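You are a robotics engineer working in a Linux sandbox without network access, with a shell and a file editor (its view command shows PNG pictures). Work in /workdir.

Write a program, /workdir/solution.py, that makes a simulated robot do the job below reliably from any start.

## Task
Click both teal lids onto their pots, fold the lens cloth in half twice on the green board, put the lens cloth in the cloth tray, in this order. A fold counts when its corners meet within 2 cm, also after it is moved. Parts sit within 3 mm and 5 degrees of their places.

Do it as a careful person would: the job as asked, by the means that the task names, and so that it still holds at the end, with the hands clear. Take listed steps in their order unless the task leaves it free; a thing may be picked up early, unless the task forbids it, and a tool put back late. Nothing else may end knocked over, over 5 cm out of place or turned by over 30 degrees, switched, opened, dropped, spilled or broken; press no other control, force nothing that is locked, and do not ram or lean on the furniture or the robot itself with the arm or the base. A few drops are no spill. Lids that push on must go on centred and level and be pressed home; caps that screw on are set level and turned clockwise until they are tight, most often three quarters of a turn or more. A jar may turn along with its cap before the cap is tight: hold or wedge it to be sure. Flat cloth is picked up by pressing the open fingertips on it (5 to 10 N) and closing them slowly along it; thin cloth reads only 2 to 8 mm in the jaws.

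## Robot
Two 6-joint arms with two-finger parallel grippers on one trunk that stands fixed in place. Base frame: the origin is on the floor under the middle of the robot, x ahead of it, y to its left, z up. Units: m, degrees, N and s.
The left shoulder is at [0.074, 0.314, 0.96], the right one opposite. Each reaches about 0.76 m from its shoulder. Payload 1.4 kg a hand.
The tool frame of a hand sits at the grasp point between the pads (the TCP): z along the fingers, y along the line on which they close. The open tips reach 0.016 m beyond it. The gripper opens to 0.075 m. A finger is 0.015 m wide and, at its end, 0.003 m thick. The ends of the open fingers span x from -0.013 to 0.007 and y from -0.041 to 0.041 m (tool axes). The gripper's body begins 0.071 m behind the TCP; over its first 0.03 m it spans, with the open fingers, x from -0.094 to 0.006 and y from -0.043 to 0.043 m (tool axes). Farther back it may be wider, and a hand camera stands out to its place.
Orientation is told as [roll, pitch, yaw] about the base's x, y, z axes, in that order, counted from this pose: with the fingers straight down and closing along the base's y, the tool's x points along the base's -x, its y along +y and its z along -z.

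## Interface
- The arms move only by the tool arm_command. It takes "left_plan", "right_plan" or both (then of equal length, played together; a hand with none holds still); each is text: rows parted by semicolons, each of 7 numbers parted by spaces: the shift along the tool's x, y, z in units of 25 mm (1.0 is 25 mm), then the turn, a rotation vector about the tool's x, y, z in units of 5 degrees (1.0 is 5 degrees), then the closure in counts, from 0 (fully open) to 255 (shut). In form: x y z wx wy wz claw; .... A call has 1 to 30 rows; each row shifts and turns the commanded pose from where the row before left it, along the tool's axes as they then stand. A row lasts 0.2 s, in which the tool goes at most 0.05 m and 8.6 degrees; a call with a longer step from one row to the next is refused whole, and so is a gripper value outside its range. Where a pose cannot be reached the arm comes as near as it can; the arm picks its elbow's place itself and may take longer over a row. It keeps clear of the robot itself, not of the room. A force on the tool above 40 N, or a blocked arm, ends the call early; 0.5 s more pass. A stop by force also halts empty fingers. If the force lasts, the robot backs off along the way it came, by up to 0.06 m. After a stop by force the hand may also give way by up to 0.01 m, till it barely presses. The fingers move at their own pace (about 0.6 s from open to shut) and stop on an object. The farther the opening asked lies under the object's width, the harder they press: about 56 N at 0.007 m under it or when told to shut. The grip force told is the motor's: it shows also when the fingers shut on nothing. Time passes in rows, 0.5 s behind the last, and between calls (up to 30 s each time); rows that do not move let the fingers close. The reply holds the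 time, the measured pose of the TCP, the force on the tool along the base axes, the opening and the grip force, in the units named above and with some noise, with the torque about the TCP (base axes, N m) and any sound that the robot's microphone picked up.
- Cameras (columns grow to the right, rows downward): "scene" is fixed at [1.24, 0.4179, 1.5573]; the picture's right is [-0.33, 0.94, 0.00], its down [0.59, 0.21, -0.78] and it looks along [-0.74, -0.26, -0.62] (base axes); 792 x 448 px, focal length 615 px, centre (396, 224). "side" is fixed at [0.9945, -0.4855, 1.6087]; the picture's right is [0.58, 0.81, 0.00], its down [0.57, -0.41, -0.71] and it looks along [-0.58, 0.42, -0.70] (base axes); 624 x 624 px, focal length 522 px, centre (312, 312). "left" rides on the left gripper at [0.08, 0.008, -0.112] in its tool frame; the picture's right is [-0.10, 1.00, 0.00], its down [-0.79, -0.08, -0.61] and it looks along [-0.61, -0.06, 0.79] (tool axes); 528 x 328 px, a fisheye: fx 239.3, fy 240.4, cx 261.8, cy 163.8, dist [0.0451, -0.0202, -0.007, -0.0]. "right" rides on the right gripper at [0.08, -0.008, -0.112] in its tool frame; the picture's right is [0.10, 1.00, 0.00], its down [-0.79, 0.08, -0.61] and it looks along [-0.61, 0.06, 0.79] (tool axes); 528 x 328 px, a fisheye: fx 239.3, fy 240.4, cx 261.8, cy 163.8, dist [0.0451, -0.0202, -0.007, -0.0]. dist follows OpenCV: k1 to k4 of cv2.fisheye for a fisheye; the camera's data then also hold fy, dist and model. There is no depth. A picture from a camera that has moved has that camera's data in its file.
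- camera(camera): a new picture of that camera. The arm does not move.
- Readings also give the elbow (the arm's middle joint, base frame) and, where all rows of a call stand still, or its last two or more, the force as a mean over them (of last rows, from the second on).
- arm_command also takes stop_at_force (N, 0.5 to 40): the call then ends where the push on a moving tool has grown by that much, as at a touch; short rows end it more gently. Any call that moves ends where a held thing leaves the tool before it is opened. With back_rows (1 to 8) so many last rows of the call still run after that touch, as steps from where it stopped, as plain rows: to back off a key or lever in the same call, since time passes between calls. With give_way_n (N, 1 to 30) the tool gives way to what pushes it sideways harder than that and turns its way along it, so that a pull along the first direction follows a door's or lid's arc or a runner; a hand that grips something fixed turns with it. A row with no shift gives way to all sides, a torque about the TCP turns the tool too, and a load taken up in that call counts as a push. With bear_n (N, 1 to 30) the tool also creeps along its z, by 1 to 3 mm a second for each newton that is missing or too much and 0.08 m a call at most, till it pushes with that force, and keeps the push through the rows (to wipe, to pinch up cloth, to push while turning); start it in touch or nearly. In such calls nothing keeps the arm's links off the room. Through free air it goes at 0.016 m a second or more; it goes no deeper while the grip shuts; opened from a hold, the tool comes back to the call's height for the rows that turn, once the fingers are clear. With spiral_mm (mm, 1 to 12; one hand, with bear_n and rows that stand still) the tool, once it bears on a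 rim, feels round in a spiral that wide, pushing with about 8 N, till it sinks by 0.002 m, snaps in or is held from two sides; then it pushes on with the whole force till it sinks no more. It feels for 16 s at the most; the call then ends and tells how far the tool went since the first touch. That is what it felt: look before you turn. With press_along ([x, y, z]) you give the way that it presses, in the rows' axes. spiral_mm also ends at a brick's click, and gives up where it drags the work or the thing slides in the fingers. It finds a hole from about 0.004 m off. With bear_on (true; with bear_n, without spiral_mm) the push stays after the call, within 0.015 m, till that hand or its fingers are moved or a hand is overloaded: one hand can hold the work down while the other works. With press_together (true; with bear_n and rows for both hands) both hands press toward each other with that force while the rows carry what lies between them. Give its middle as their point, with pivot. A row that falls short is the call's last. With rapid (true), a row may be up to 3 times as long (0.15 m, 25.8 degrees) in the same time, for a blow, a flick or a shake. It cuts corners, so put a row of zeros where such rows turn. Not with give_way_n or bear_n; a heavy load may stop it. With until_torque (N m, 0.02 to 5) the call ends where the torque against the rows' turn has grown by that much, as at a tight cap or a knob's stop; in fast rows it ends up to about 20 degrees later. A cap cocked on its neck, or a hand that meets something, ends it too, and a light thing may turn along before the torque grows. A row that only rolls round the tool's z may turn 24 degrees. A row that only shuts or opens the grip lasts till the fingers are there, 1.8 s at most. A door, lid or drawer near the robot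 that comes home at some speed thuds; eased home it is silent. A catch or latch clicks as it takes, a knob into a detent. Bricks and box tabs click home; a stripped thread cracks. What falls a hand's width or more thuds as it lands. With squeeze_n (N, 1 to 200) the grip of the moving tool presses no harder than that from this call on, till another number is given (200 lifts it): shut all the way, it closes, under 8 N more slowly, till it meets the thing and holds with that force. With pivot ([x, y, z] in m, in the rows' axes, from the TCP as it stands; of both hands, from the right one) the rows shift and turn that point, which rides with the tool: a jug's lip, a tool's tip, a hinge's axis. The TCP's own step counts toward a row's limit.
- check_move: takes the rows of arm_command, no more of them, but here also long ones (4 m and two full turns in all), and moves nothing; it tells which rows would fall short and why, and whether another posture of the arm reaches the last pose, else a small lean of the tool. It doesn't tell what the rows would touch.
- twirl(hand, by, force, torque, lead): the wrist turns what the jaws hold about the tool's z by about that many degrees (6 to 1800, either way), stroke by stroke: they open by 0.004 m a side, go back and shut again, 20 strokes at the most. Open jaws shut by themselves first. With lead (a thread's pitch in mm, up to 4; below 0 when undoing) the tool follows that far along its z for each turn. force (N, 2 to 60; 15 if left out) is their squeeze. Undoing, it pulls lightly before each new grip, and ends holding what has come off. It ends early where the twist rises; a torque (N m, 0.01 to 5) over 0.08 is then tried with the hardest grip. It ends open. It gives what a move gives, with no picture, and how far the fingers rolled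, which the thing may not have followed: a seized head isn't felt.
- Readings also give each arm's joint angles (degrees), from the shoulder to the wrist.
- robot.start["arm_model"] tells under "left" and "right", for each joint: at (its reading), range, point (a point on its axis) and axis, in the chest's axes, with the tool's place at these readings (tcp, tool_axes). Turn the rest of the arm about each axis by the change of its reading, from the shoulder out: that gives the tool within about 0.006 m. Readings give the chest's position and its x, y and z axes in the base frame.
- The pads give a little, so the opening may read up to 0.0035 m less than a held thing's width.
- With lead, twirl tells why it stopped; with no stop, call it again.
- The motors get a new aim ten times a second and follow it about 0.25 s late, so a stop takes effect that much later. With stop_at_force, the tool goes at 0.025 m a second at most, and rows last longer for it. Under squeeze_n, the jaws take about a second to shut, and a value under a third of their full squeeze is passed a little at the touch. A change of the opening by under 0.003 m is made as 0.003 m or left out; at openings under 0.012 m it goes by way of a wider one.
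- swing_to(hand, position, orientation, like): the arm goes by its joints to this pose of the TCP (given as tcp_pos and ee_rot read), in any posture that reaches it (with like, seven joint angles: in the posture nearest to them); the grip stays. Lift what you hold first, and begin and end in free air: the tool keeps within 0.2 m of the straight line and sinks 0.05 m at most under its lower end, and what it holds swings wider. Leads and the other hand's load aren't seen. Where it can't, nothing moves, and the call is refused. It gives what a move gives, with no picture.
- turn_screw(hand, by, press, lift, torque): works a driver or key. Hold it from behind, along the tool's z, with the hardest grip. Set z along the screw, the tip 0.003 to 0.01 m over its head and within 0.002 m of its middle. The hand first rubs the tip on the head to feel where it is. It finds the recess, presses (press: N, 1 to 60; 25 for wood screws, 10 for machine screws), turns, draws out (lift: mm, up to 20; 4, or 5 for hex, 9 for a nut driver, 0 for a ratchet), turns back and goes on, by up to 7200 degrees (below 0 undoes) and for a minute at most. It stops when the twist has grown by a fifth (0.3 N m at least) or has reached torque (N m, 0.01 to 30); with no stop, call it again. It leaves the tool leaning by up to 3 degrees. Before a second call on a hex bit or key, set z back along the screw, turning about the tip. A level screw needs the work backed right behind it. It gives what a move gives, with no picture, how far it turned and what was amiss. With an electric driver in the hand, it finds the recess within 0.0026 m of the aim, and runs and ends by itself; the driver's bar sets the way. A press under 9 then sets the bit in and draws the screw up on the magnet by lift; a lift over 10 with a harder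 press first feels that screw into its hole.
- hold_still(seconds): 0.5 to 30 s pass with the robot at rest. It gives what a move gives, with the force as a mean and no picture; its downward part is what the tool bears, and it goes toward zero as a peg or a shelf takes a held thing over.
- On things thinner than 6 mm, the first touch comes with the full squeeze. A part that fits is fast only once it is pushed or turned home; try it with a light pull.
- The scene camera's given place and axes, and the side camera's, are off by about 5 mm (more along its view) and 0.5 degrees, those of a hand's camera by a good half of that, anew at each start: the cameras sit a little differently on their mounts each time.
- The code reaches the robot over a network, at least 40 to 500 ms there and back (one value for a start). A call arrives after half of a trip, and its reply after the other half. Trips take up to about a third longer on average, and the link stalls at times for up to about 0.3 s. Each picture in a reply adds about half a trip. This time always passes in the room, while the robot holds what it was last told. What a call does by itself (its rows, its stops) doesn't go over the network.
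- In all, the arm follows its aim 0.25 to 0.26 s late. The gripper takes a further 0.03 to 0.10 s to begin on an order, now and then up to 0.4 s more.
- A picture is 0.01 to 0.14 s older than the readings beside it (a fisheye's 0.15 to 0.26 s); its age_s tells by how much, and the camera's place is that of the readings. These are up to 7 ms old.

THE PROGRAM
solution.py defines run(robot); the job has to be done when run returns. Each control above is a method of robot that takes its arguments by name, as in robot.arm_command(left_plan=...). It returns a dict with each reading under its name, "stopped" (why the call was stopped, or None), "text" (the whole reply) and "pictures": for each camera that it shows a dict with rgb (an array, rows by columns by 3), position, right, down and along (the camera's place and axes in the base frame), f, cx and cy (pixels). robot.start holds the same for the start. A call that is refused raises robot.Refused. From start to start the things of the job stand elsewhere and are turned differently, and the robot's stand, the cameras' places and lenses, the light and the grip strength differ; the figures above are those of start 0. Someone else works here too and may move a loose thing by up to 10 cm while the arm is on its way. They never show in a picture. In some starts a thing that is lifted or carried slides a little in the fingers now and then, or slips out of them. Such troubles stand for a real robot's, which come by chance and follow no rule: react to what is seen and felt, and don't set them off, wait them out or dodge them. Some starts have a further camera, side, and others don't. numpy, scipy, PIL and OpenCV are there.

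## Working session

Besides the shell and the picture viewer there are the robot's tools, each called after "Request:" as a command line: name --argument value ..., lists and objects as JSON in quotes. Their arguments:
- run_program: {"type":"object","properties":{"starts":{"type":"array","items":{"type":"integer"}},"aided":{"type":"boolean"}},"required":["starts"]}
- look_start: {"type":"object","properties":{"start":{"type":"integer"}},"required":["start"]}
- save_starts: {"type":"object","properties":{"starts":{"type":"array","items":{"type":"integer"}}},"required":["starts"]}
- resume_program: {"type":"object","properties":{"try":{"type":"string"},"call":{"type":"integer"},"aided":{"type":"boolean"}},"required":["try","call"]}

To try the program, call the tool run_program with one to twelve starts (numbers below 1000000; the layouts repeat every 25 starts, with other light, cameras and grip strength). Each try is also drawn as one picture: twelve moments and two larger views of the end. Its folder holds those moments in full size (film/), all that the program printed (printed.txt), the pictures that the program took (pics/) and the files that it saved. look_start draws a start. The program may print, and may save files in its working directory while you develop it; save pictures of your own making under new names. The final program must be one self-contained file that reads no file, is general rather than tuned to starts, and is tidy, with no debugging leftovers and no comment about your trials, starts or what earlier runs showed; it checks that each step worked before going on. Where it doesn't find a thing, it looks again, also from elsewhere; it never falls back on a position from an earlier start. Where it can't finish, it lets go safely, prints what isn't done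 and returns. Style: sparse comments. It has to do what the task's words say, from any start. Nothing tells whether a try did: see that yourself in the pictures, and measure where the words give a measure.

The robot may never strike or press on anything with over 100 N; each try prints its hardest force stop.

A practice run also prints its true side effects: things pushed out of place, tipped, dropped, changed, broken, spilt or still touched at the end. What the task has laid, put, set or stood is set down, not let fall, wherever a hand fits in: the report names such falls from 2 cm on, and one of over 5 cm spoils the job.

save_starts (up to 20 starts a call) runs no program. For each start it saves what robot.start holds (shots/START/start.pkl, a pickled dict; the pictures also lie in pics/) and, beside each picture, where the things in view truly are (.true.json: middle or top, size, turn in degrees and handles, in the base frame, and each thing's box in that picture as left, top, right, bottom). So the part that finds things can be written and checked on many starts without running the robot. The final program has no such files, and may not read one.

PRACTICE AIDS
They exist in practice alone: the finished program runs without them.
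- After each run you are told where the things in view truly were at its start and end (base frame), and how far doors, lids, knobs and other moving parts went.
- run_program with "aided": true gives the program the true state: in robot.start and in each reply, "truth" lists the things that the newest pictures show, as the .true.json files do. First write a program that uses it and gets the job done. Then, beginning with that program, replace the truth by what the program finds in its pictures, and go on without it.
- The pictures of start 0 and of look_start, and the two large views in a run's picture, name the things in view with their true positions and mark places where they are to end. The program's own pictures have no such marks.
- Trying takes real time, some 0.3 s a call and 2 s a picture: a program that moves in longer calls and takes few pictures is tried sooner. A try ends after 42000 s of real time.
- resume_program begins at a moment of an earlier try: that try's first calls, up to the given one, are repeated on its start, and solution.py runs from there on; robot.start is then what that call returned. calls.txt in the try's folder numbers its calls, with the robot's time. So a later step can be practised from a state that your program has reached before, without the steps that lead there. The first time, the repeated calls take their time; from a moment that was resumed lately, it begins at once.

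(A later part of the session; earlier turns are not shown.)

View /workdir/dev/s1.png

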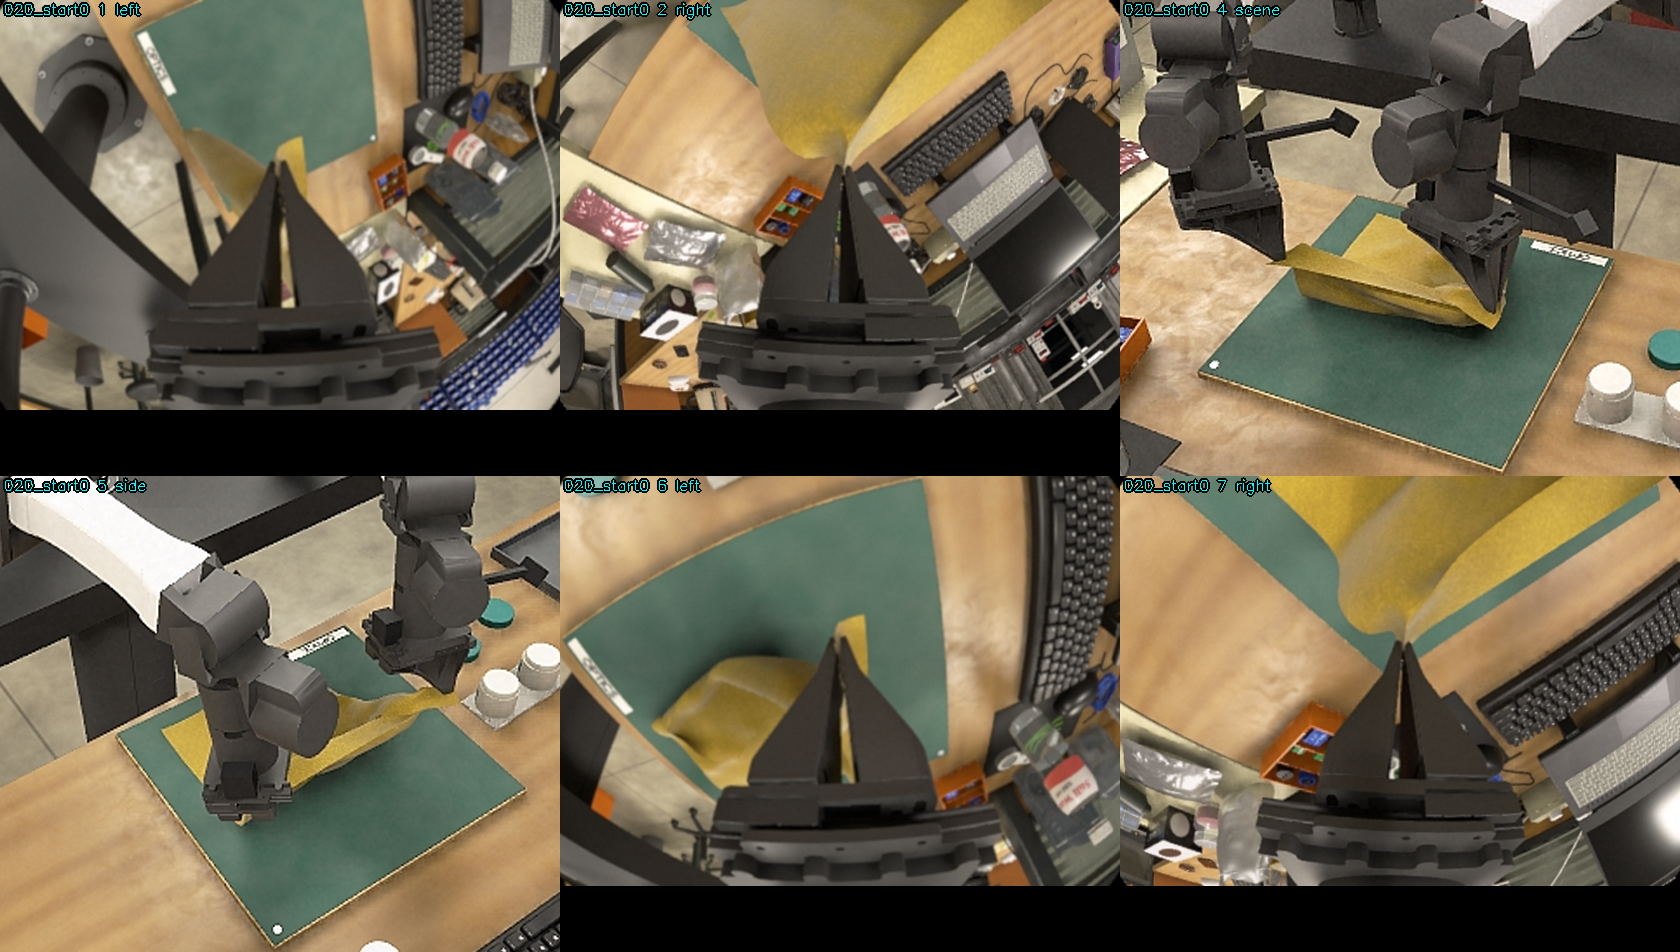

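```bash
cd /workdir; ls; ls dev dev/src runs; wc -l dev/src/*; cat dev/build.sh
```

```text
__pycache__
dev
pics
runs
shots
solution.py
start0
dev:
build.sh
c1.png
c2.png
cal
cal.pkl
cal1.py
cal2.py
col1.py
crops.py
dl.py
s1.png
s2.png
sheet.py
show.py
src
t1.py
t10.py
t11.py
t12.py
t13.py
t2.py
t3.py
t4.py
t5.py
t6.py
t7.py
t8.py
t9.py
truths.py

dev/src:
a_geo.py
b_robot.py
base0.py
c_lids.py
cam0.py
d_see.py
dbg.py
e_a.py
e_b.py
e_c.py
e_cal.py
e_cal2.py
e_d.py
e_d2.py
e_l.py
e_l2.py
x_util.py

runs:
003_start0
004_start0
004_start25
004_start5
005_start0
005_start17
005_start2
006_start0
007_start0
008_start0
008_start17
008_start2
008_start23
009_start17
010_start17
011_start17
012_start17
013_start17
014_start15
014_start17
014_start4
015_start15
015_start4
016_start0
017_start17
018_start0
019_start0
020_start0
  325 dev/src/a_geo.py
  246 dev/src/b_robot.py
   81 dev/src/base0.py
  347 dev/src/c_lids.py
   28 dev/src/cam0.py
   48 dev/src/d_see.py
   45 dev/src/dbg.py
   10 dev/src/e_a.py
    7 dev/src/e_b.py
   10 dev/src/e_c.py
   17 dev/src/e_cal.py
    9 dev/src/e_cal2.py
   15 dev/src/e_d.py
    4 dev/src/e_d2.py
    5 dev/src/e_l.py
   19 dev/src/e_l2.py
   47 dev/src/x_util.py
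 1263 total
#!/bin/bash
cd /workdir/dev/src; cat "$@" > /workdir/solution.py; python3 -m py_compile /workdir/solution.py && echo built
```

```bash
cd /workdir/dev; cat src/a_geo.py src/b_robot.py
```

```text
"""Click both lids onto their pots, spread and fold the lens cloth twice, and lay it in its tray."""
import cv2
import numpy as np
from scipy import ndimage
from scipy.optimize import least_squares
from scipy.spatial.transform import Rotation

HANDS = ("left", "right")
OTHER = {"left": "right", "right": "left"}

# Sizes of the bench and of the things on it, in metres.
TABLE_Z = 0.750
BOARD_Z = 0.762
BOARD_HALF = np.array([0.17, 0.18])

# The arm's geometry; the fingertips are given in the tool frame.
BASE = {"left": np.array([0.06, 0.3, 0.96]), "right": np.array([0.06, -0.3, 0.96])}
SHOULDER, UPPER_ARM, FOREARM, WRIST, ELBOW_ZERO = 0.02, 0.264, 0.2522, 0.074, 13.77
TOOL = np.array([0.044, 0.0, 0.1667])
TIP = np.array([-0.003, 0.0, 0.016])
FULL_WIDTH = 0.075
STIFFNESS = np.array([80, 80, 80, 10, 10, 10])  # N m a radian

UP = np.array([0.0, 0.0, 1.0])
DOWN = np.diag([-1.0, 1.0, -1.0])


class Trouble(Exception):
    """A step could not be done."""


# ---------------------------------------------------------------- geometry

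def vec(*values):
    return np.array(values, float)


def norm(v):
    return np.linalg.norm(v, axis=-1)


def unit(v):
    v = np.asarray(v, float)
    return v / (norm(v)[..., None] + 1e-12)


def at(xy, z):
    return vec(xy[0], xy[1], z)


def across(v):
    return vec(-v[1], v[0])


def bearing(v):
    return np.degrees(np.arctan2(v[1], v[0]))


def toward(degrees):
    return vec(np.cos(np.radians(degrees)), np.sin(np.radians(degrees)))


def wrap(degrees, period=360):
    return (degrees + period / 2) % period - period / 2


def rot_exp(v):
    return Rotation.from_rotvec(v).as_matrix()


def rot_log(R):
    return Rotation.from_matrix(R).as_rotvec()


def rot_x(degrees):
    c, s = toward(degrees)
    return np.array([[1, 0, 0], [0, c, -s], [0, s, c]])


def rot_y(degrees):
    c, s = toward(degrees)
    return np.array([[c, 0, s], [0, 1, 0], [-s, 0, c]])


def rot_z(degrees):
    c, s = toward(degrees)
    return np.array([[c, -s, 0], [s, c, 0], [0, 0, 1]])


def nearest_rotation(M):
    u, _, v = np.linalg.svd(np.asarray(M, float))
    return u @ v


def aim(yaw, tilt=0.0):
    """Tool axes with level jaws, the fingers leaning by tilt from straight down toward yaw."""
    return rot_z(yaw) @ rot_y(-tilt) @ DOWN


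def heading(hand, p):
    return bearing(np.asarray(p)[:2] - BASE[hand][:2])


def forward(hand, q):
    """TCP pose for the joints (heading, shoulder, elbow, pitch, side, roll), and the links' ends."""
    joints = [vec(SHOULDER, 0, 0)]
    for length, angle in ((UPPER_ARM, q[1]), (FOREARM, q[1] + q[2] - ELBOW_ZERO), (WRIST, q[1] + q[2] + q[3])):
        c, s = toward(angle)
        joints.append(joints[-1] + length * vec(s, 0, c))
    turn = rot_z(q[0])
    joints = BASE[hand] + np.array(joints) @ turn.T
    R = turn @ rot_y(q[1] + q[2] + q[3] - 180) @ rot_x(q[4]) @ rot_z(-q[5]) @ DOWN
    return joints[-1] + R @ TOOL, R, joints


def inverse(hand, p, R):
    """Joints for a TCP pose, and how much farther the arm could stretch."""
    w = p - R @ TOOL - BASE[hand]
    turn = np.arctan2(w[1], w[0])
    out, side = vec(np.cos(turn), np.sin(turn), 0), vec(-np.sin(turn), np.cos(turn), 0)
    pitch = np.arctan2(R[:, 2] @ out, R[2, 2]) % (2 * np.pi)
    lean = np.arcsin(np.clip(R[:, 2] @ side, -1, 1))
    r, u = w @ out - SHOULDER - WRIST * np.sin(pitch), w[2] - WRIST * np.cos(pitch)
    span = np.hypot(r, u)
    bend = np.arccos(np.clip((span ** 2 - UPPER_ARM ** 2 - FOREARM ** 2) / (2 * UPPER_ARM * FOREARM), -1, 1))
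    shoulder = np.arctan2(r, u) - np.arctan2(FOREARM * np.sin(bend), UPPER_ARM + FOREARM * np.cos(bend))
    axis = UP * np.sin(pitch) - out * np.cos(pitch)
    roll = np.arctan2(R[:, 1] @ axis, -R[:, 0] @ axis)
    q = np.degrees([turn, shoulder, bend, pitch - shoulder - bend, lean, roll])
    return q + vec(0, 0, ELBOW_ZERO, -ELBOW_ZERO, 0, 0), UPPER_ARM + FOREARM - span


def leeway(hand, p, R):
    """Least distance from a limit of the arm, in degrees or millimetres; below 0 is out of reach."""
    q, slack = inverse(hand, p, R)
    return min(slack * 1000 - 7, 112 - q[1], 168 - q[2], 84 - abs(q[3]), 82 - abs(q[4]), 110 - abs(q[5]))


def with_tip_at(p, R):
    return p - R @ TIP, R


def pushing(hand, p, R, force):
    """The pose to ask of the soft joints so that fingertips resting in this pose push with that force."""
    if not np.any(force):
        return p, R
    q = inverse(hand, p, R)[0]
    tips = np.array([P + Q @ TIP for P, Q, _ in (forward(hand, q + d) for d in 0.01 * np.eye(7, 6))])
    levers = (tips[:6] - tips[6]) / np.radians(0.01)
    return forward(hand, q + np.degrees(levers @ force / STIFFNESS))[:2]


def between(a, b, t):
    return a[0] + (b[0] - a[0]) * t, a[1] @ rot_exp(rot_log(a[1].T @ b[1]) * t)


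def rows_needed(a, b, step, turn):
    angle = np.degrees(norm(rot_log(a[1].T @ b[1])))
    return max(1, int(np.ceil(max(norm(b[0] - a[0]) / step, angle / turn))))


class ArmModel:
    """Maps what the motors read to where the hand and its camera truly are."""

    # Joint offsets (degrees), sag (degrees a metre of lever), camera shift (mm), camera turn (degrees).
    USUAL = vec(0, 0, 0, 0, 0, 0, 1.8, 1.5, 2.2, 0, 0, 0, 0, 0, 0)
    SPREAD = vec(1.5, 1.5, 2, 3, 3, 4, 1, 1, 1, 2.5, 2.5, 2.5, 0.25, 0.25, 0.25)

    def __init__(self, hand, start):
        self.hand = hand
        self.errors = self.USUAL.copy()
        model, picture = start["arm_model"][hand], View(start["pictures"][hand])
        p, R = np.add(model["tcp"], start["chest position"]), nearest_rotation(np.transpose(model["tool_axes"]))
        self.mount = R.T @ (picture.p - p), R.T @ picture.R

    def joint_errors(self, q):
        p, R, joints = forward(self.hand, q)
        out = toward(q[0])
        shoulder, elbow, wrist, load = (x[:2] @ out for x in (*joints[:3], p - 0.1 * R[:, 2]))
        levers = vec((elbow + load) / 2 - shoulder, load - elbow, load - wrist)
        return self.errors[:6] + np.r_[0, self.errors[6:9] * levers, 0, 0]

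    def true(self, p, R):
        q = inverse(self.hand, p, R)[0]
        return forward(self.hand, q + self.joint_errors(q))[:2]

    def read(self, p, R):
        q = inverse(self.hand, p, R)[0]
        return forward(self.hand, q - self.joint_errors(q))[:2]

    def camera_mount(self):
        return self.mount[0] + self.errors[9:12] / 1000, rot_exp(np.radians(self.errors[12:])) @ self.mount[1]

    def true_tool(self, camera_p, camera_R):
        R = camera_R @ self.mount[1].T
        return self.true(camera_p - R @ self.mount[0], R)

    def true_camera(self, camera_p, camera_R):
        p, R = self.true_tool(camera_p, camera_R)
        shift, turn = self.camera_mount()
        return p + R @ shift, R @ turn


# ---------------------------------------------------------------- pictures

class View:
    """A picture with its camera."""

    def __init__(self, picture):
        self.rgb = np.ascontiguousarray(picture["rgb"])
        self.height, self.width = self.rgb.shape[:2]
        self.p = np.array(picture["position"], float)
        self.R = nearest_rotation(np.transpose([picture["right"], picture["down"], picture["along"]]))
        self.told = self.p, self.R
        self.focal = vec(picture["f"], picture.get("fy", picture["f"]))
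        self.centre = vec(picture["cx"], picture["cy"]) - 0.5
        self.fisheye = picture.get("model") == "fisheye"
        self.dist = np.array(picture.get("dist", np.zeros(4)), float)
        self.tool = None

    def bend(self, angle):
        q, k = angle * angle, self.dist
        return angle * (1 + q * (k[0] + q * (k[1] + q * (k[2] + q * k[3]))))

    def pixel(self, points):
        X = (np.asarray(points, float) - self.p) @ self.R
        if not self.fisheye:
            return X[..., :2] / np.maximum(X[..., 2:], 1e-3) * self.focal + self.centre
        r = norm(X[..., :2]) + 1e-12
        scale = self.bend(np.minimum(np.arctan2(r, X[..., 2]), 1.45)) / r
        return X[..., :2] * scale[..., None] * self.focal + self.centre

    def own_rays(self, pixels):
        m = (np.asarray(pixels, float) - self.centre) / self.focal
        if not self.fisheye:
            return unit(np.concatenate([m, np.ones_like(m[..., :1])], -1))
        r = np.minimum(norm(m), 1.35) + 1e-12
        angle = r
        for _ in range(8):
            angle = angle + r - self.bend(angle)
        return np.concatenate([unit(m) * np.sin(angle)[..., None], np.cos(angle)[..., None]], -1)

    def rays(self, pixels):
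        return self.own_rays(pixels) @ self.R.T

    def on_level(self, pixels, z):
        d = self.rays(pixels)
        return self.p + d * ((z - self.p[2]) / np.minimum(d[..., 2], -1e-3))[..., None]

    def inside(self, pixels, border=2):
        ok = np.all((pixels >= border) & (pixels <= vec(self.width, self.height) - 1 - border), -1)
        return ok & (norm((pixels - self.centre) / self.focal) < 1.08) if self.fisheye else ok

    def sample(self, image, pixels):
        pixels = np.asarray(pixels)
        return ndimage.map_coordinates(image, [pixels[..., 1], pixels[..., 0]], order=1, mode="nearest")

    def smooth(self, sigma=0.7):
        return cv2.GaussianBlur(self.rgb.astype(np.float32), (0, 0), sigma)


def hues(image):
    """Log ratios of green to red and of blue to green."""
    logs = np.log(np.asarray(image, np.float32) + 6)
    return logs[..., 1] - logs[..., 0], logs[..., 2] - logs[..., 1]


class Plan:
    """A level grid on which pictures are redrawn as seen from straight above."""

    def __init__(self, low, high, cell):
        self.low, self.cell = np.asarray(low, float), cell
        self.shape = tuple(np.ceil((np.asarray(high) - self.low) / cell).astype(int)[::-1])
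        self.xy = self.place(np.indices(self.shape)[::-1].transpose(1, 2, 0))

    def place(self, cells):
        return self.low + np.asarray(cells) * self.cell

    def index(self, xy):
        return (np.asarray(xy) - self.low) / self.cell

    def draw(self, view, image, z):
        pixels = view.pixel(np.dstack([self.xy, np.zeros(self.shape) + z])).astype(np.float32)
        return cv2.remap(image, pixels, None, cv2.INTER_LINEAR), view.inside(pixels)


def blobs(mask, least):
    """Connected parts of a mask with at least so many cells, the largest first."""
    count, labels, stats, _ = cv2.connectedComponentsWithStats(mask.astype(np.uint8))
    order = sorted(range(1, count), key=lambda k: -stats[k, 4])
    return [labels == k for k in order if stats[k, 4] >= least]


def outline(mask):
    return max(cv2.findContours(mask.astype(np.uint8), cv2.RETR_EXTERNAL, cv2.CHAIN_APPROX_NONE)[0], key=len)[:, 0]


def disc(radius):
    return cv2.getStructuringElement(cv2.MORPH_ELLIPSE, (2 * radius + 1, 2 * radius + 1))


def opened(mask, radius):
    return cv2.morphologyEx(mask.astype(np.uint8), cv2.MORPH_OPEN, disc(radius)) > 0


def closed(mask, radius):
    return cv2.morphologyEx(mask.astype(np.uint8), cv2.MORPH_CLOSE, disc(radius)) > 0


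def edge_points(view, mask, level, reach=4):
    """Sub-pixel outline of a mask where level falls, with the colours inside and outside of it."""
    points = outline(mask).astype(float)
    along = unit(np.roll(points, -4, 0) - np.roll(points, 4, 0))
    outward = np.c_[-along[:, 1], along[:, 0]]
    steps = np.arange(-reach, reach + 0.01, 0.25)
    profile = view.sample(level, points[:, None] + steps[:, None] * outward[:, None])
    middle = (profile[:, :4].mean(1) + profile[:, -4:].mean(1)) / 2
    i, n = np.maximum((profile < middle[:, None]).argmax(1), 1), np.arange(len(points))
    part = np.clip((profile[n, i - 1] - middle) / (profile[n, i - 1] - profile[n, i] + 1e-9), 0, 1)
    points = points + outward * (steps[i - 1] + 0.25 * part)[:, None]
    image = view.smooth()
    inner, outer = (np.stack([view.sample(image[..., k], points + s * reach * outward) for k in range(3)], -1)
                    for s in (-1, 1))
    keep = view.inside(points, reach)
    return points[keep], inner[keep], outer[keep]


# ---------------------------------------------------------------- the robot

class Arms:
    """Moves the hands through true poses and takes pictures with corrected cameras."""

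    def __init__(self, robot):
        self.robot = robot
        self.reply = robot.start
        self.models = {hand: ArmModel(hand, robot.start) for hand in HANDS}
        self.fixed = [name for name in robot.start["pictures"] if name not in HANDS]
        self.fixed_poses = {}
        self.asked = {hand: self.reading(hand) for hand in HANDS}
        self.opening = {hand: FULL_WIDTH if self.width(hand) > 0.07 else 0.0 for hand in HANDS}
        self.push = {hand: np.zeros(3) for hand in HANDS}
        self.heard = ""

    def reading(self, hand):
        turn = Rotation.from_euler("xyz", self.reply[hand + "_ee_rot"], degrees=True).as_matrix()
        return np.array(self.reply[hand + "_tcp_pos"], float), turn @ DOWN

    def pose(self, hand):
        return self.models[hand].true(*self.reading(hand))

    def aimed(self, hand):
        return self.models[hand].true(*self.asked[hand])

    def tip(self, hand):
        p, R = self.pose(hand)
        return p + R @ TIP

    def width(self, hand):
        return self.reply[hand + "_width"]

    def force(self, hand):
        return np.array(self.reply.get(hand + "_mean force", self.reply[hand + "_force"]), float)

    def correct(self, name, view):
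        if name in HANDS:
            view.tool = self.models[name].true_tool(*view.told)
            view.p, view.R = self.models[name].true_camera(*view.told)
        elif name in self.fixed_poses:
            view.p, view.R = self.fixed_poses[name]
        return view

    def look(self, name):
        return self.correct(name, View(self.robot.camera(camera=name)["pictures"][name]))

    def send(self, rows, **options):
        plans = {hand + "_plan": ";".join(
            " ".join(f"{v:.4f}" for v in np.r_[shift / 0.025, np.degrees(turn) / 5])
            + f" {round(255 * (1 - opening / FULL_WIDTH))}" for shift, turn, opening in steps)
            for hand, steps in rows.items()}
        self.reply = self.robot.arm_command(**plans, **options)
        self.heard += str(self.reply.get("heard", ""))
        for hand, steps in rows.items():
            self.opening[hand] = steps[-1][2]
            if self.reply["stopped"] or "bear_n" in options:
                self.asked[hand], self.push[hand] = self.reading(hand), np.zeros(3)
        return self.reply["stopped"]

    def follow(self, paths, **options):
        """Play lists of (position, axes, opening), one row each; returns why it stopped, if it did."""
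        now, steps = {hand: self.asked[hand] for hand in paths}, []
        for row in zip(*paths.values()):
            ends = {hand: self.models[hand].read(*goal[:2]) for hand, goal in zip(paths, row)}
            count = max(rows_needed(now[hand], ends[hand], 0.049, 8.4) for hand in paths)
            steps += [{hand: (*between(now[hand], ends[hand], i / count), goal[2]) for hand, goal in zip(paths, row)}
                      for i in range(1, count + 1)]
            now = ends
        now = dict(self.asked)
        for first in range(0, len(steps), 30):
            rows = {hand: [] for hand in paths}
            for step in steps[first:first + 30]:
                for hand, (P, Q, opening) in step.items():
                    p, R = now[hand]
                    rows[hand].append((R.T @ (P - p), rot_log(R.T @ Q), opening))
                    now[hand] = P, Q
            stopped = self.send(rows, **options)
            if stopped:
                break
        for hand in paths:
            # The commanded pose is not told, so its estimate is drawn toward the readings.
            off = norm(now[hand][0] - self.reading(hand)[0]) + 1e-6
            trust = 1.0 if stopped or "bear_n" in options else max(0.25, 1 - 0.003 / off)
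            self.asked[hand] = between(now[hand], self.reading(hand), trust)
        return stopped

    def move(self, goals, step=0.04, turn=7.5, rest=0, **options):
        """Straight legs through goals, which hold for each hand a list of (position, axes[, opening])."""
        paths = {hand: [] for hand in goals}
        now = {hand: (*self.aimed(hand), self.opening[hand]) for hand in goals}
        for leg in zip(*goals.values()):
            count = max(rows_needed(now[hand], goal, step, turn) for hand, goal in zip(goals, leg))
            for hand, goal in zip(goals, leg):
                opening = goal[2] if len(goal) > 2 else now[hand][2]
                paths[hand] += [(*between(now[hand], goal, i / count), opening) for i in range(1, count + 1)]
                now[hand] = (goal[0], goal[1], opening)
        return self.follow({hand: path + path[-1:] * rest for hand, path in paths.items()}, **options)

    def go(self, hand, *goals, **options):
        return self.move({hand: goals}, **options)

    def settle(self, goals, within=0.001, tries=3):
        """Make up for what the soft joints leave the hands short of their poses."""
        for _ in range(tries):
            rows = {}
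            for hand, goal in goals.items():
                (p, R), (P, Q) = self.reading(hand), self.models[hand].read(*goal[:2])
                shift, turn = R.T @ (P - p), rot_log(R.T @ Q)
                if within < norm(shift) < 0.03:
                    rows[hand] = [(0.85 * shift, 0.6 * turn.clip(-0.05, 0.05), self.opening[hand])]
            if not rows or self.send(rows):
                break
        for hand in goals:
            self.asked[hand] = self.reading(hand)

    def grip(self, openings, rows=1, **options):
        """Change the openings evenly over so many rows, with the arms still."""
        still = np.zeros(3)
        return self.send({hand: [(still, still, w) for w in np.linspace(self.opening[hand], width, rows + 1)[1:]]
                          for hand, width in openings.items()}, **options)

    def press(self, forces, pace=1.5, rest=1):
        """Change the force with which fingertips push on what they touch, by pace newtons a row."""
        forces = {hand: np.zeros(3) + force for hand, force in forces.items()}
        count = min(28, 1 + int(max(norm(force - self.push[hand]) for hand, force in forces.items()) / pace))
        rows = {}
        for hand, force in forces.items():
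            ramp = list(np.linspace(self.push[hand], force, count + 1)) + [force] * rest
            poses = [pushing(hand, *self.asked[hand], f) for f in ramp]
            rows[hand] = [(R.T @ (P - p), rot_log(R.T @ Q), self.opening[hand])
                          for (p, R), (P, Q) in zip(poses, poses[1:])]
            self.push[hand] = force
        return self.send(rows)

    def swing(self, goals, rest=0):
        """Go to poses along straight lines in the joints, which keeps within their ranges."""
        joints = {hand: (inverse(hand, *self.aimed(hand))[0], inverse(hand, *goal[:2])[0])
                  for hand, goal in goals.items()}

        def sweep(count):
            return {hand: [forward(hand, a + (b - a) * t)[:2] for t in np.linspace(0, 1, count + 1)]
                    for hand, (a, b) in joints.items()}

        paths = sweep(max(rows_needed(a, b, 0.045 / 8, 7.8 / 8)
                          for path in sweep(8).values() for a, b in zip(path, path[1:])))
        openings = {hand: goal[2] if len(goal) > 2 else self.opening[hand] for hand, goal in goals.items()}
        return self.follow({hand: [(*pose, openings[hand]) for pose in path[1:] + path[-1:] * rest]
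                            for hand, path in paths.items()})

    def park(self, *hands):
        """Draw hands back beside the trunk, out of the cameras' way."""
        self.swing({hand: forward(hand, vec(25 if hand == "left" else -25, -22, 118, 58, 0, 0))[:2] for hand in hands})


# ---------------------------------------------------------------- the board and calibration

BENCH = Plan((0.2, -0.8), (0.9, 0.85), 0.003)


class Board:
    half = BOARD_HALF

    def __init__(self, centre, yaw):
        self.centre, self.yaw = np.asarray(centre, float), yaw

    def local(self, xy):
        return (np.asarray(xy)[..., :2] - self.centre) @ rot_z(self.yaw)[:2, :2]

    def place(self, local):
        return self.centre + np.asarray(local) @ rot_z(self.yaw)[:2, :2].T

    def beyond(self, xy):
        return (np.abs(self.local(xy)) - self.half).max(-1)

    def height(self, xy):
        return np.where(self.beyond(xy) < 0, BOARD_Z, TABLE_Z)

    def misfit(self, p, rays):
        """Angles by which rays from p miss the board's edge."""
        steep = np.maximum(-rays[:, 2], 0.05)
        reach = (p[2] - BOARD_Z) / steep
        return self.beyond(p + rays * reach[:, None]) / reach * np.sqrt(steep)


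def rough_board(view):
    image, seen = BENCH.draw(view, view.smooth(), BOARD_Z)
    for part in blobs(opened((hues(image)[0] > 0.09) & seen, 4), 0.06 / BENCH.cell ** 2):
        centre, size, angle = cv2.minAreaRect(outline(part))
        if np.all(np.abs(np.array(size) * BENCH.cell - 0.35) < 0.06):
            return Board(BENCH.place(centre), wrap(angle, 90))
    return None


def board_edge(view, board):
    """Rays, in the camera's axes, to where the board's green top meets the wood."""
    image = view.smooth()
    grid = np.indices(image.shape[:2])[::-1].transpose(1, 2, 0)
    near = board.beyond(view.on_level(grid, BOARD_Z)) < 0.08
    parts = blobs(opened((hues(image)[0] > 0.08) & near, 1), 500)
    if not parts:
        return np.zeros((0, 3))
    points, inner, outer = edge_points(view, parts[0], image[..., 1] - image[..., 0])
    return view.own_rays(points[(hues(inner)[0] > 0.1) & (hues(outer)[0] < -0.09)][::3])


def calibrate(arms, board):
    """Fit the arms' and cameras' errors, and the board's place, to pictures of the board's edge."""
    postures = ((8, 25, 80, 62, -16, -55), (4, 12, 105, 35, -12, -65), (0, 40, 62, 62, 0, 0),
                (-4, 22, 96, 35, 5, 68), (-12, 8, 95, 54, 21, 50), (0, 16, 88, 62, -4, 0))
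    shots = []
    for hand in ("right", "left"):
        mirror = vec(1, 1, 1, 1, 1, 1) if hand == "right" else vec(-1, 1, 1, 1, -1, -1)
        for posture in postures:
            q = mirror * posture + vec(heading(hand, board.centre), 0, 0, 0, 0, 0)
            arms.swing({hand: forward(hand, q)[:2]}, rest=2)
            shots.append((hand, arms.look(hand)))
        arms.park(hand)
    fixed = [(name, arms.look(name)) for name in arms.fixed]
    edges = [board_edge(view, board) for _, view in shots + fixed]

    def unpack(x):
        for k, hand in enumerate(HANDS):
            arms.models[hand].errors = ArmModel.USUAL + ArmModel.SPREAD * x[3 + 15 * k:18 + 15 * k]
        for k, (name, view) in enumerate(fixed):
            shift, turn = x[33 + 6 * k:39 + 6 * k].reshape(2, 3)
            arms.fixed_poses[name] = (view.told[0] + view.told[1] @ (shift * vec(0.005, 0.005, 0.01)),
                                      rot_exp(np.radians(0.5 * turn)) @ view.told[1])
        return Board(board.centre + 0.02 * x[:2], board.yaw + 3 * x[2])

    def misfits(x):
        fitted = unpack(x)
        views = [arms.correct(name, view) for name, view in shots + fixed]
        return [fitted.misfit(view.p, rays @ view.R.T) * view.focal[0] for view, rays in zip(views, edges)]

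    def cost(x, scale):
        pixels = np.concatenate(misfits(x))
        return np.r_[0.35 * np.sign(pixels) * scale * np.sqrt(np.log1p((pixels / scale) ** 2)), x]

    x = np.zeros(33 + 6 * len(fixed))
    for scale in (12, 3, 1.2):
        x = least_squares(cost, x, args=(scale,), max_nfev=12, ftol=1e-3).x
    good = [len(m) > 30 and np.mean(np.abs(m) < 3) > 0.6 for m in misfits(x)]
    return unpack(x), all(sum(g for g, (name, _) in zip(good, shots) if name == hand) >= 5 for hand in HANDS)
```

```bash
cd /workdir/dev; cat src/c_lids.py
```

```text
# ---------------------------------------------------------------- finding lids, pots and the tray

LID_RADIUS, LID_HEIGHT = 0.026, 0.013
POT_RADIUS, POT_Z, POT_GAP = 0.0222, 0.798, 0.080
LOOSE_Z, HOME_Z = TABLE_Z + LID_HEIGHT, 0.803
LEFT_SIDE = Plan((0.25, -0.2), (0.78, 0.6), 0.002)


class Tray(Board):
    half = vec(0.115, 0.115)
    floor, rim = 0.754, 0.770


def stencil(plan, reach):
    size = int(reach / plan.cell)
    return (np.indices((2 * size + 1,) * 2)[::-1].transpose(1, 2, 0) - size) * plan.cell


def mean_under(image, weights):
    return cv2.filter2D(np.asarray(image, np.float32), -1, weights / np.abs(weights).sum(),
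                        borderType=cv2.BORDER_CONSTANT)


def find_tray(view):
    """The square that is grey within and wood without."""
    image, seen = BENCH.draw(view, view.smooth(), 0.76)
    grey, offsets = np.clip(hues(image)[1], -0.35, 0.0) * seen, stencil(BENCH, 0.2)
    best, tray = 0.12, None
    for yaw in range(-45, 45, 3):
        beyond = Tray((0, 0), yaw).beyond(offsets)
        bands = [((low < beyond) & (beyond < high)) * 1.0 for low, high in ((-0.025, 0), (0, 0.02))]
        shares = [mean_under(seen, band) for band in bands]
        inner, outer = (mean_under(grey, band) / (share + 0.05) for band, share in zip(bands, shares))
        score = (inner - outer) * (np.minimum(*shares) > 0.5) * (inner > -0.15) * (BENCH.xy[..., 1] > 0.15)
        if score.max() > best:
            best, tray = score.max(), Tray(BENCH.xy.reshape(-1, 2)[score.argmax()], yaw)
    return tray


def round_tops(view, z, radius, coloured):
    """Middles of the plain round tops of that size and colour at height z, the clearest first."""
    image, seen = LEFT_SIDE.draw(view, view.smooth(), z)
    offsets = stencil(LEFT_SIDE, radius + 0.006)
    ring = np.exp(-((norm(offsets) - radius) / LEFT_SIDE.cell) ** 2)
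    core = (norm(offsets) < radius - 0.005) * 1.0
    gx, gy = (cv2.Sobel(np.log(image + 6), -1, *order) / 8 * seen[..., None] for order in ((1, 0), (0, 1)))
    xx, xy, yy = ((a * b).sum(-1) for a, b in ((gx, gx), (gx, gy), (gy, gy)))
    energy = xx + yy + 0.003
    nx, ny = unit(offsets).transpose(2, 0, 1)
    edges = mean_under((xx - yy) / energy, ring * (nx * nx - ny * ny)) + mean_under(2 * xy / energy, ring * nx * ny)
    score = (edges * 2 / np.pi - mean_under(1 - 0.003 / energy, core)) * seen * coloured(*hues(mean_under(image, core)))
    tops = (score == ndimage.maximum_filter(score, 19)) & (score > 0.34)
    return list(LEFT_SIDE.xy[tops][np.argsort(-score[tops])])


def lids_in(view, z=LOOSE_Z):
    return round_tops(view, z, LID_RADIUS, lambda a, b: a > 0.15)


def pots_in(view):
    return round_tops(view, POT_Z, POT_RADIUS, lambda a, b: (np.abs(a) < 0.17) & (b > -0.22))


def fit_round(view, top, axes, radius, height, spread):
    """Fit a short cylinder's rims to edges; returns its top's middle, its axes and the share of rim found.

    spread tells how far it may lie from the guess along its three axes (m) and about its first two (radians).
    """
    image = view.smooth(0.6)
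    outward = np.c_[toward(np.arange(0, 360, 4)).T, np.zeros(90)]
    facing = outward[outward[:, :2] @ unit((axes.T @ (view.p - top))[:2]) > (0.4 if height else 1)]
    own = np.r_[radius * outward, radius * facing - height * UP]
    ahead = own + 0.001 * np.cross(UP, np.r_[outward, facing])

    def pose(x):
        return top + axes @ (x[:3] * spread[:3]), axes @ rot_exp(np.r_[x[3:] * spread[3:], 0])

    def pixels(x, points=own):
        p, R = pose(x)
        return view.pixel(p + points @ R.T)

    x = np.zeros(5)
    for reach in (6, 4, 2.5, 2):
        guess, steps = pixels(x), np.arange(-reach, reach + 0.01, 0.25)
        normal = unit(pixels(x, ahead) - guess)[:, ::-1] * vec(-1, 1)
        lines, half = guess[:, None] + steps[:, None] * normal[:, None], 0.5 * normal[:, None]
        slope = norm(np.stack([view.sample(image[..., k], lines + half) - view.sample(image[..., k], lines - half)
                               for k in range(3)], -1))
        nearest = steps[(slope * np.exp(-0.5 * (steps / reach) ** 2)).argmax(1)]
        slope *= np.abs(steps - nearest[:, None]) < 0.8
        offset = steps[slope.argmax(1)]
        found = (np.abs(offset) < reach - 0.1) & (slope.max(1) > 3) & view.inside(guess)

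        def misses(x):
            return (((pixels(x) - guess) * normal).sum(1) - offset) * found

        x = least_squares(lambda x: np.r_[reach / 4 * np.arctan(4 * misses(x) / reach), 0.7 * x], x).x
    return (*pose(x), np.mean(found & (np.abs(misses(x)) < 0.8)))


def close_up(view, near, z, lid):
    """Top of the lid or bare pot that a hand's picture shows nearest to where it was thought to be."""
    size = (LID_RADIUS, LID_HEIGHT) if lid else (POT_RADIUS, 0)
    for xy in sorted(lids_in(view, z) if lid else pots_in(view), key=lambda xy: norm(xy - near)):
        top, _, share = fit_round(view, at(xy, z), np.eye(3), *size, vec(0.008, 0.008, 0.005, 0.01, 0.01))
        print('   close_up', lid, mm(top), round(share, 2))  # DEBUG
        if share > 0.6 and abs(top[2] - z) < 0.016 and norm(xy - near) < 0.15:
            return top if lid else view.on_level(view.pixel(top), z)
    return None


def views(arms, hand, places):
    """Pictures from the fixed cameras with the hand out of their way, then from the hand over these places."""
    arms.park(hand)
    for name in arms.fixed:
        yield arms.look(name)
    for xy in places:
        arms.swing({hand: overhead(arms, hand, at(xy, TABLE_Z), 0.32)}, rest=2)
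        yield arms.look(hand)


def overhead(arms, hand, target, height):
    """A pose in reach from which the hand's camera sees target from as straight above as it can."""
    shift, turn = arms.models[hand].camera_mount()
    now, clear = inverse(hand, *arms.aimed(hand))[0], unit(vec(0, -0.38, 1))
    own = np.c_[vec(1, 0, 0), np.cross(clear, vec(1, 0, 0)), clear]
    for back in np.arange(0, 0.5, 0.03):
        eye = target + at(-back * toward(heading(hand, target)), height)
        along, poses = unit(target - eye), []
        for yaw in range(-180, 180, 15):
            right = unit(np.cross(at(toward(yaw), 0), along))
            R = np.c_[right, np.cross(along, right), along] @ own.T @ turn.T
            if leeway(hand, eye - R @ shift, R) > 2:
                poses.append((eye - R @ shift, R))
        if poses:
            return min(poses, key=lambda pose: np.abs(inverse(hand, *pose)[0] - now).max())
    raise Trouble("a place to be looked at is out of reach")


LEFT_PLACES = [(0.47, 0.2), (0.42, 0.35), (0.45, 0.05), (0.6, 0.25), (0.47, 0.5)]


def search(arms, hand, places, finder, what):
    for view in views(arms, hand, places):
        found = finder(view)
        if found is not None:
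            return found
    raise Trouble(what + " could not be found")


# ---------------------------------------------------------------- putting the lids on

class Lids:
    """Takes each lid with the left hand, leaning as far as its pot's distance asks, and presses it home."""

    hand = "left"
    OPEN = 0.068

    def __init__(self, arms, board):
        self.arms, self.board = arms, board
        self.home, self.taken_from = [], None

    def run(self):
        for _ in range(8):
            pot, lid, others = self.survey()
            tilt = next((t for t in range(20, 38, 2) if self.reaches(pot, t, 2)), 38)
            held = self.take(at(lid, self.board.height(lid) + LID_HEIGHT), tilt, others)
            if held and self.put_on(held, pot, tilt) and len(self.home) == 2:
                return
        raise Trouble("a lid would not go onto its pot")

    def reaches(self, pot, tilt, margin):
        R = aim(heading(self.hand, pot), tilt)
        return all(leeway(self.hand, *self.over(at(pot, z), R)) > margin for z in (HOME_Z, HOME_Z + 0.075))

    def survey(self):
        """The farthest bare pot, a loose lid, and the other things near them."""
        pots = lids = []
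        for view in views(self.arms, self.hand, LEFT_PLACES):
            bare, tops = pots_in(view), lids_in(view, HOME_Z)
            pairs = [(abs(norm(a - b) - POT_GAP), a, b) for a in bare for b in (tops if self.home else bare)]
            off, a, b = min(pairs, key=lambda pair: pair[0], default=(1, None, None))
            if off < 0.008:
                pots = [a, b] if self.home else sorted([a, b], key=lambda p: -norm(p - BASE[self.hand][:2]))
                self.home = [b] * len(self.home)
            if pots:
                lids = lids or [xy for xy in lids_in(view) if all(
                    norm(view.on_level(view.pixel(at(xy, LOOSE_Z)), HOME_Z)[:2] - p) > 0.03 for p in self.home)]
            if lids:
                return pots[0], lids[0], pots + lids[1:]
        raise Trouble("a lid or its pot could not be found")

    @staticmethod
    def over(top, R):
        """Pose of the hand about a lid with that top, the fingers' ends just above its lower rim."""
        sunk = 0.005 * -R[2, 2] + 0.008 * abs(R[2, 0])
        return top + UP * (max(sunk - 0.0045, 0) - LID_HEIGHT / 2) - R @ vec(-0.001, 0, 0.011), R

    def free_aim(self, top, tilt, others):
        """Axes in reach that keep the fingers and the camera off the neighbours."""
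        def merit(twist):
            p, R = self.over(top, aim(heading(self.hand, top) + twist, tilt))
            gaps = [0.012]
            for part, size in (((0, 0.04, 0.01), 0.006), ((0, -0.04, 0.01), 0.006), ((0.08, 0, -0.112), 0.04)):
                point = p + R @ part
                if point[2] - size < HOME_Z:
                    gaps += [norm(point[:2] - xy) - LID_RADIUS - size for xy in others]
                if point[2] - size < BOARD_Z and self.board.beyond(top) > 0:
                    gaps.append(self.board.beyond(point) - size)
            reach = min(leeway(self.hand, p + UP * rise, R) for rise in (0, 0.08))
            return min(reach, 1) + 1000 * min(gaps) - abs(twist) / 40

        return aim(heading(self.hand, top) + max(range(-90, 91, 15), key=merit), tilt)

    def take(self, top, tilt, others):
        """Grip a lid; returns its top's middle and its axes in the tool frame."""
        arms, hand = self.arms, self.hand
        for _ in range(3):
            R = self.free_aim(top, tilt, others)
            arms.swing({hand: (*self.over(top + 0.08 * UP, R), self.OPEN)}, rest=2)
            seen = close_up(arms.look(hand), top[:2], top[2], lid=True)
            if seen is None:
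                return None
            moved, top = norm(seen - top) > 0.02, seen
            if moved:
                continue
            arms.go(hand, self.over(top + 0.02 * UP, R), step=0.03, rest=1)
            seen = close_up(arms.look(hand), top[:2], top[2], lid=True)
            if seen is not None and norm(seen - top) < 0.01:
                break
            arms.go(hand, self.over(top + 0.08 * UP, R))
        else:
            return None
        top = self.taken_from = seen
        arms.settle({hand: self.over(top + 0.015 * UP, R)}, 0.002, 1)
        arms.go(hand, self.over(top, R), step=0.01, rest=1)
        p, Q = arms.pose(hand)
        say_hand(arms, hand, 'at lid'); print('   off', mm(p - self.over(top, R)[0]))  # DEBUG
        arms.grip({hand: 0.0}, squeeze_n=38)
        arms.go(hand, self.over(top + 0.03 * UP, R), self.over(at(top, 0.865), R), step=0.025, rest=1)
        if self.holding():
            return Q.T @ (top - p) * vec(1, 0, 1), Q.T @ rot_z(bearing(Q[:, 1]) - 90)
        arms.grip({hand: self.OPEN})
        return None

    def holding(self):
        return 0.044 < self.arms.width(self.hand) < 0.056

    def in_hand(self, view, held):
        """Where the lid sits in the fingers now; it may have slid."""
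        p, R = view.tool
        fits = []
        for shift in ((0, 0, 0), (4, 0, 0), (-4, 0, 0), (0, 0, 4), (0, 0, -4), (9, 0, 0), (-9, 0, 0)):
            fits.append(fit_round(view, p + R @ (held[0] + held[1] @ shift / 1000), R @ held[1], LID_RADIUS,
                                  LID_HEIGHT, vec(0.003, 0.003, 0.003, 0.01, 0.1)))
            if fits[-1][2] > 0.7:
                break
        top, axes, share = max(fits, key=lambda fit: fit[2])
        print('   in hand', mm(held[0]), mm(R.T @ (top - p)), np.round(np.degrees(rot_log((R @ held[1]).T @ axes)), 1), round(share, 2), len(fits))  # DEBUG
        return (R.T @ (top - p), R.T @ axes) if share > 0.5 else held

    def put_on(self, held, pot, tilt):
        arms, hand = self.arms, self.hand
        target = at(pot, POT_Z)

        def holding_at(rise):
            R = rot_z(heading(hand, target)) @ held[1].T
            return target + UP * (HOME_Z - POT_Z + rise) - R @ held[0], R

        for _ in range(5):
            arms.go(hand, holding_at(0.075), step=0.03, rest=2)
            if not self.holding():
                break
            view = arms.look(hand)
            held, seen = self.in_hand(view, held), close_up(view, target[:2], POT_Z, lid=False)
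            if seen is None:
                target[:2] = self.find_pot_again(target)
                continue
            moved, target = norm(seen[:2] - target[:2]) > 0.015, seen
            if not self.reaches(target, tilt, -5):
                break
            if moved:
                continue
            arms.go(hand, holding_at(0.016), step=0.025, rest=1)
            arms.settle({hand: holding_at(0.014)}, 0.0007)
            arms.heard = ""
            arms.go(hand, holding_at(0), step=0.005)
            arms.press({hand: -4 * UP})
            p, R = arms.pose(hand)
            gap = (p + R @ held[0])[2] - holding_at(0)[0][2] - (holding_at(0)[1] @ held[0])[2]
            say_hand(arms, hand, 'set'); print('   gap', mm(gap), mm(p - holding_at(0)[0]), arms.robot.lids())  # DEBUG
            if gap < 0.0045 and self.holding():
                self.press_home((12, 19))
                arms.grip({hand: self.OPEN - 0.004})
                arms.go(hand, holding_at(0.07), step=0.025, rest=2)
                return self.check(target, tilt)
            arms.press({hand: 0})
        self.put_down(held)
        return False

    def find_pot_again(self, target):
        for name in self.arms.fixed:
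            for xy in pots_in(self.arms.look(name)):
                if norm(xy - target[:2]) < 0.15:
                    return xy
        return target[:2] - 0.03 * toward(heading(self.hand, target))

    def press_home(self, forces):
        """Press in steps till the lid snaps; leaning a little with the fingers spares the soft wrist."""
        arms, hand = self.arms, self.hand
        along = unit(-UP + np.clip(-arms.pose(hand)[1][:, 0][2] - 0.18, 0, 0.2) * at(toward(heading(hand, arms.tip(hand))), 0))
        for force in forces:
            stopped = arms.press({hand: force * along}, pace=2, rest=2)
            say_hand(arms, hand, f'press {force} {arms.heard}')  # DEBUG
            if stopped or "snap" in arms.heard:
                break
        arms.press({hand: 0}, pace=4)

    def check(self, target, tilt):
        """After a click the lid has to be seen on its pot; without one it is pressed again from above."""
        arms, hand = self.arms, self.hand
        top = close_up(arms.look(hand), target[:2], HOME_Z, lid=True)
        if top is None or norm(top[:2] - target[:2]) > 0.02:
            return False
        if "snap" not in arms.heard:
            R = aim(heading(hand, top), tilt)
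            arms.go(hand, (*with_tip_at(top + 0.03 * UP, R), 0.02), with_tip_at(top + 0.006 * UP, R), step=0.015)
            arms.settle({hand: with_tip_at(top + 0.006 * UP, R)}, 0.002, 1)
            self.press_home((19, 25, 31, 37))
            arms.go(hand, with_tip_at(top + 0.06 * UP, R))
            if "snap" not in arms.heard:
                print("A lid was pressed as hard as is safe, but no click was heard.")
        self.home.append(target[:2])
        return True

    def put_down(self, held):
        """Set a lid that would not go on back where it lay."""
        arms, hand = self.arms, self.hand
        if self.holding():
            top = self.taken_from
            R = rot_z(heading(hand, top)) @ held[1].T
            arms.go(hand, (at(top, 0.87) - R @ held[0], R), (top - R @ held[0], R), step=0.025, rest=1)
        arms.grip({hand: self.OPEN})
        p, R = arms.aimed(hand)
        arms.go(hand, (at(p, 0.87), R))
```

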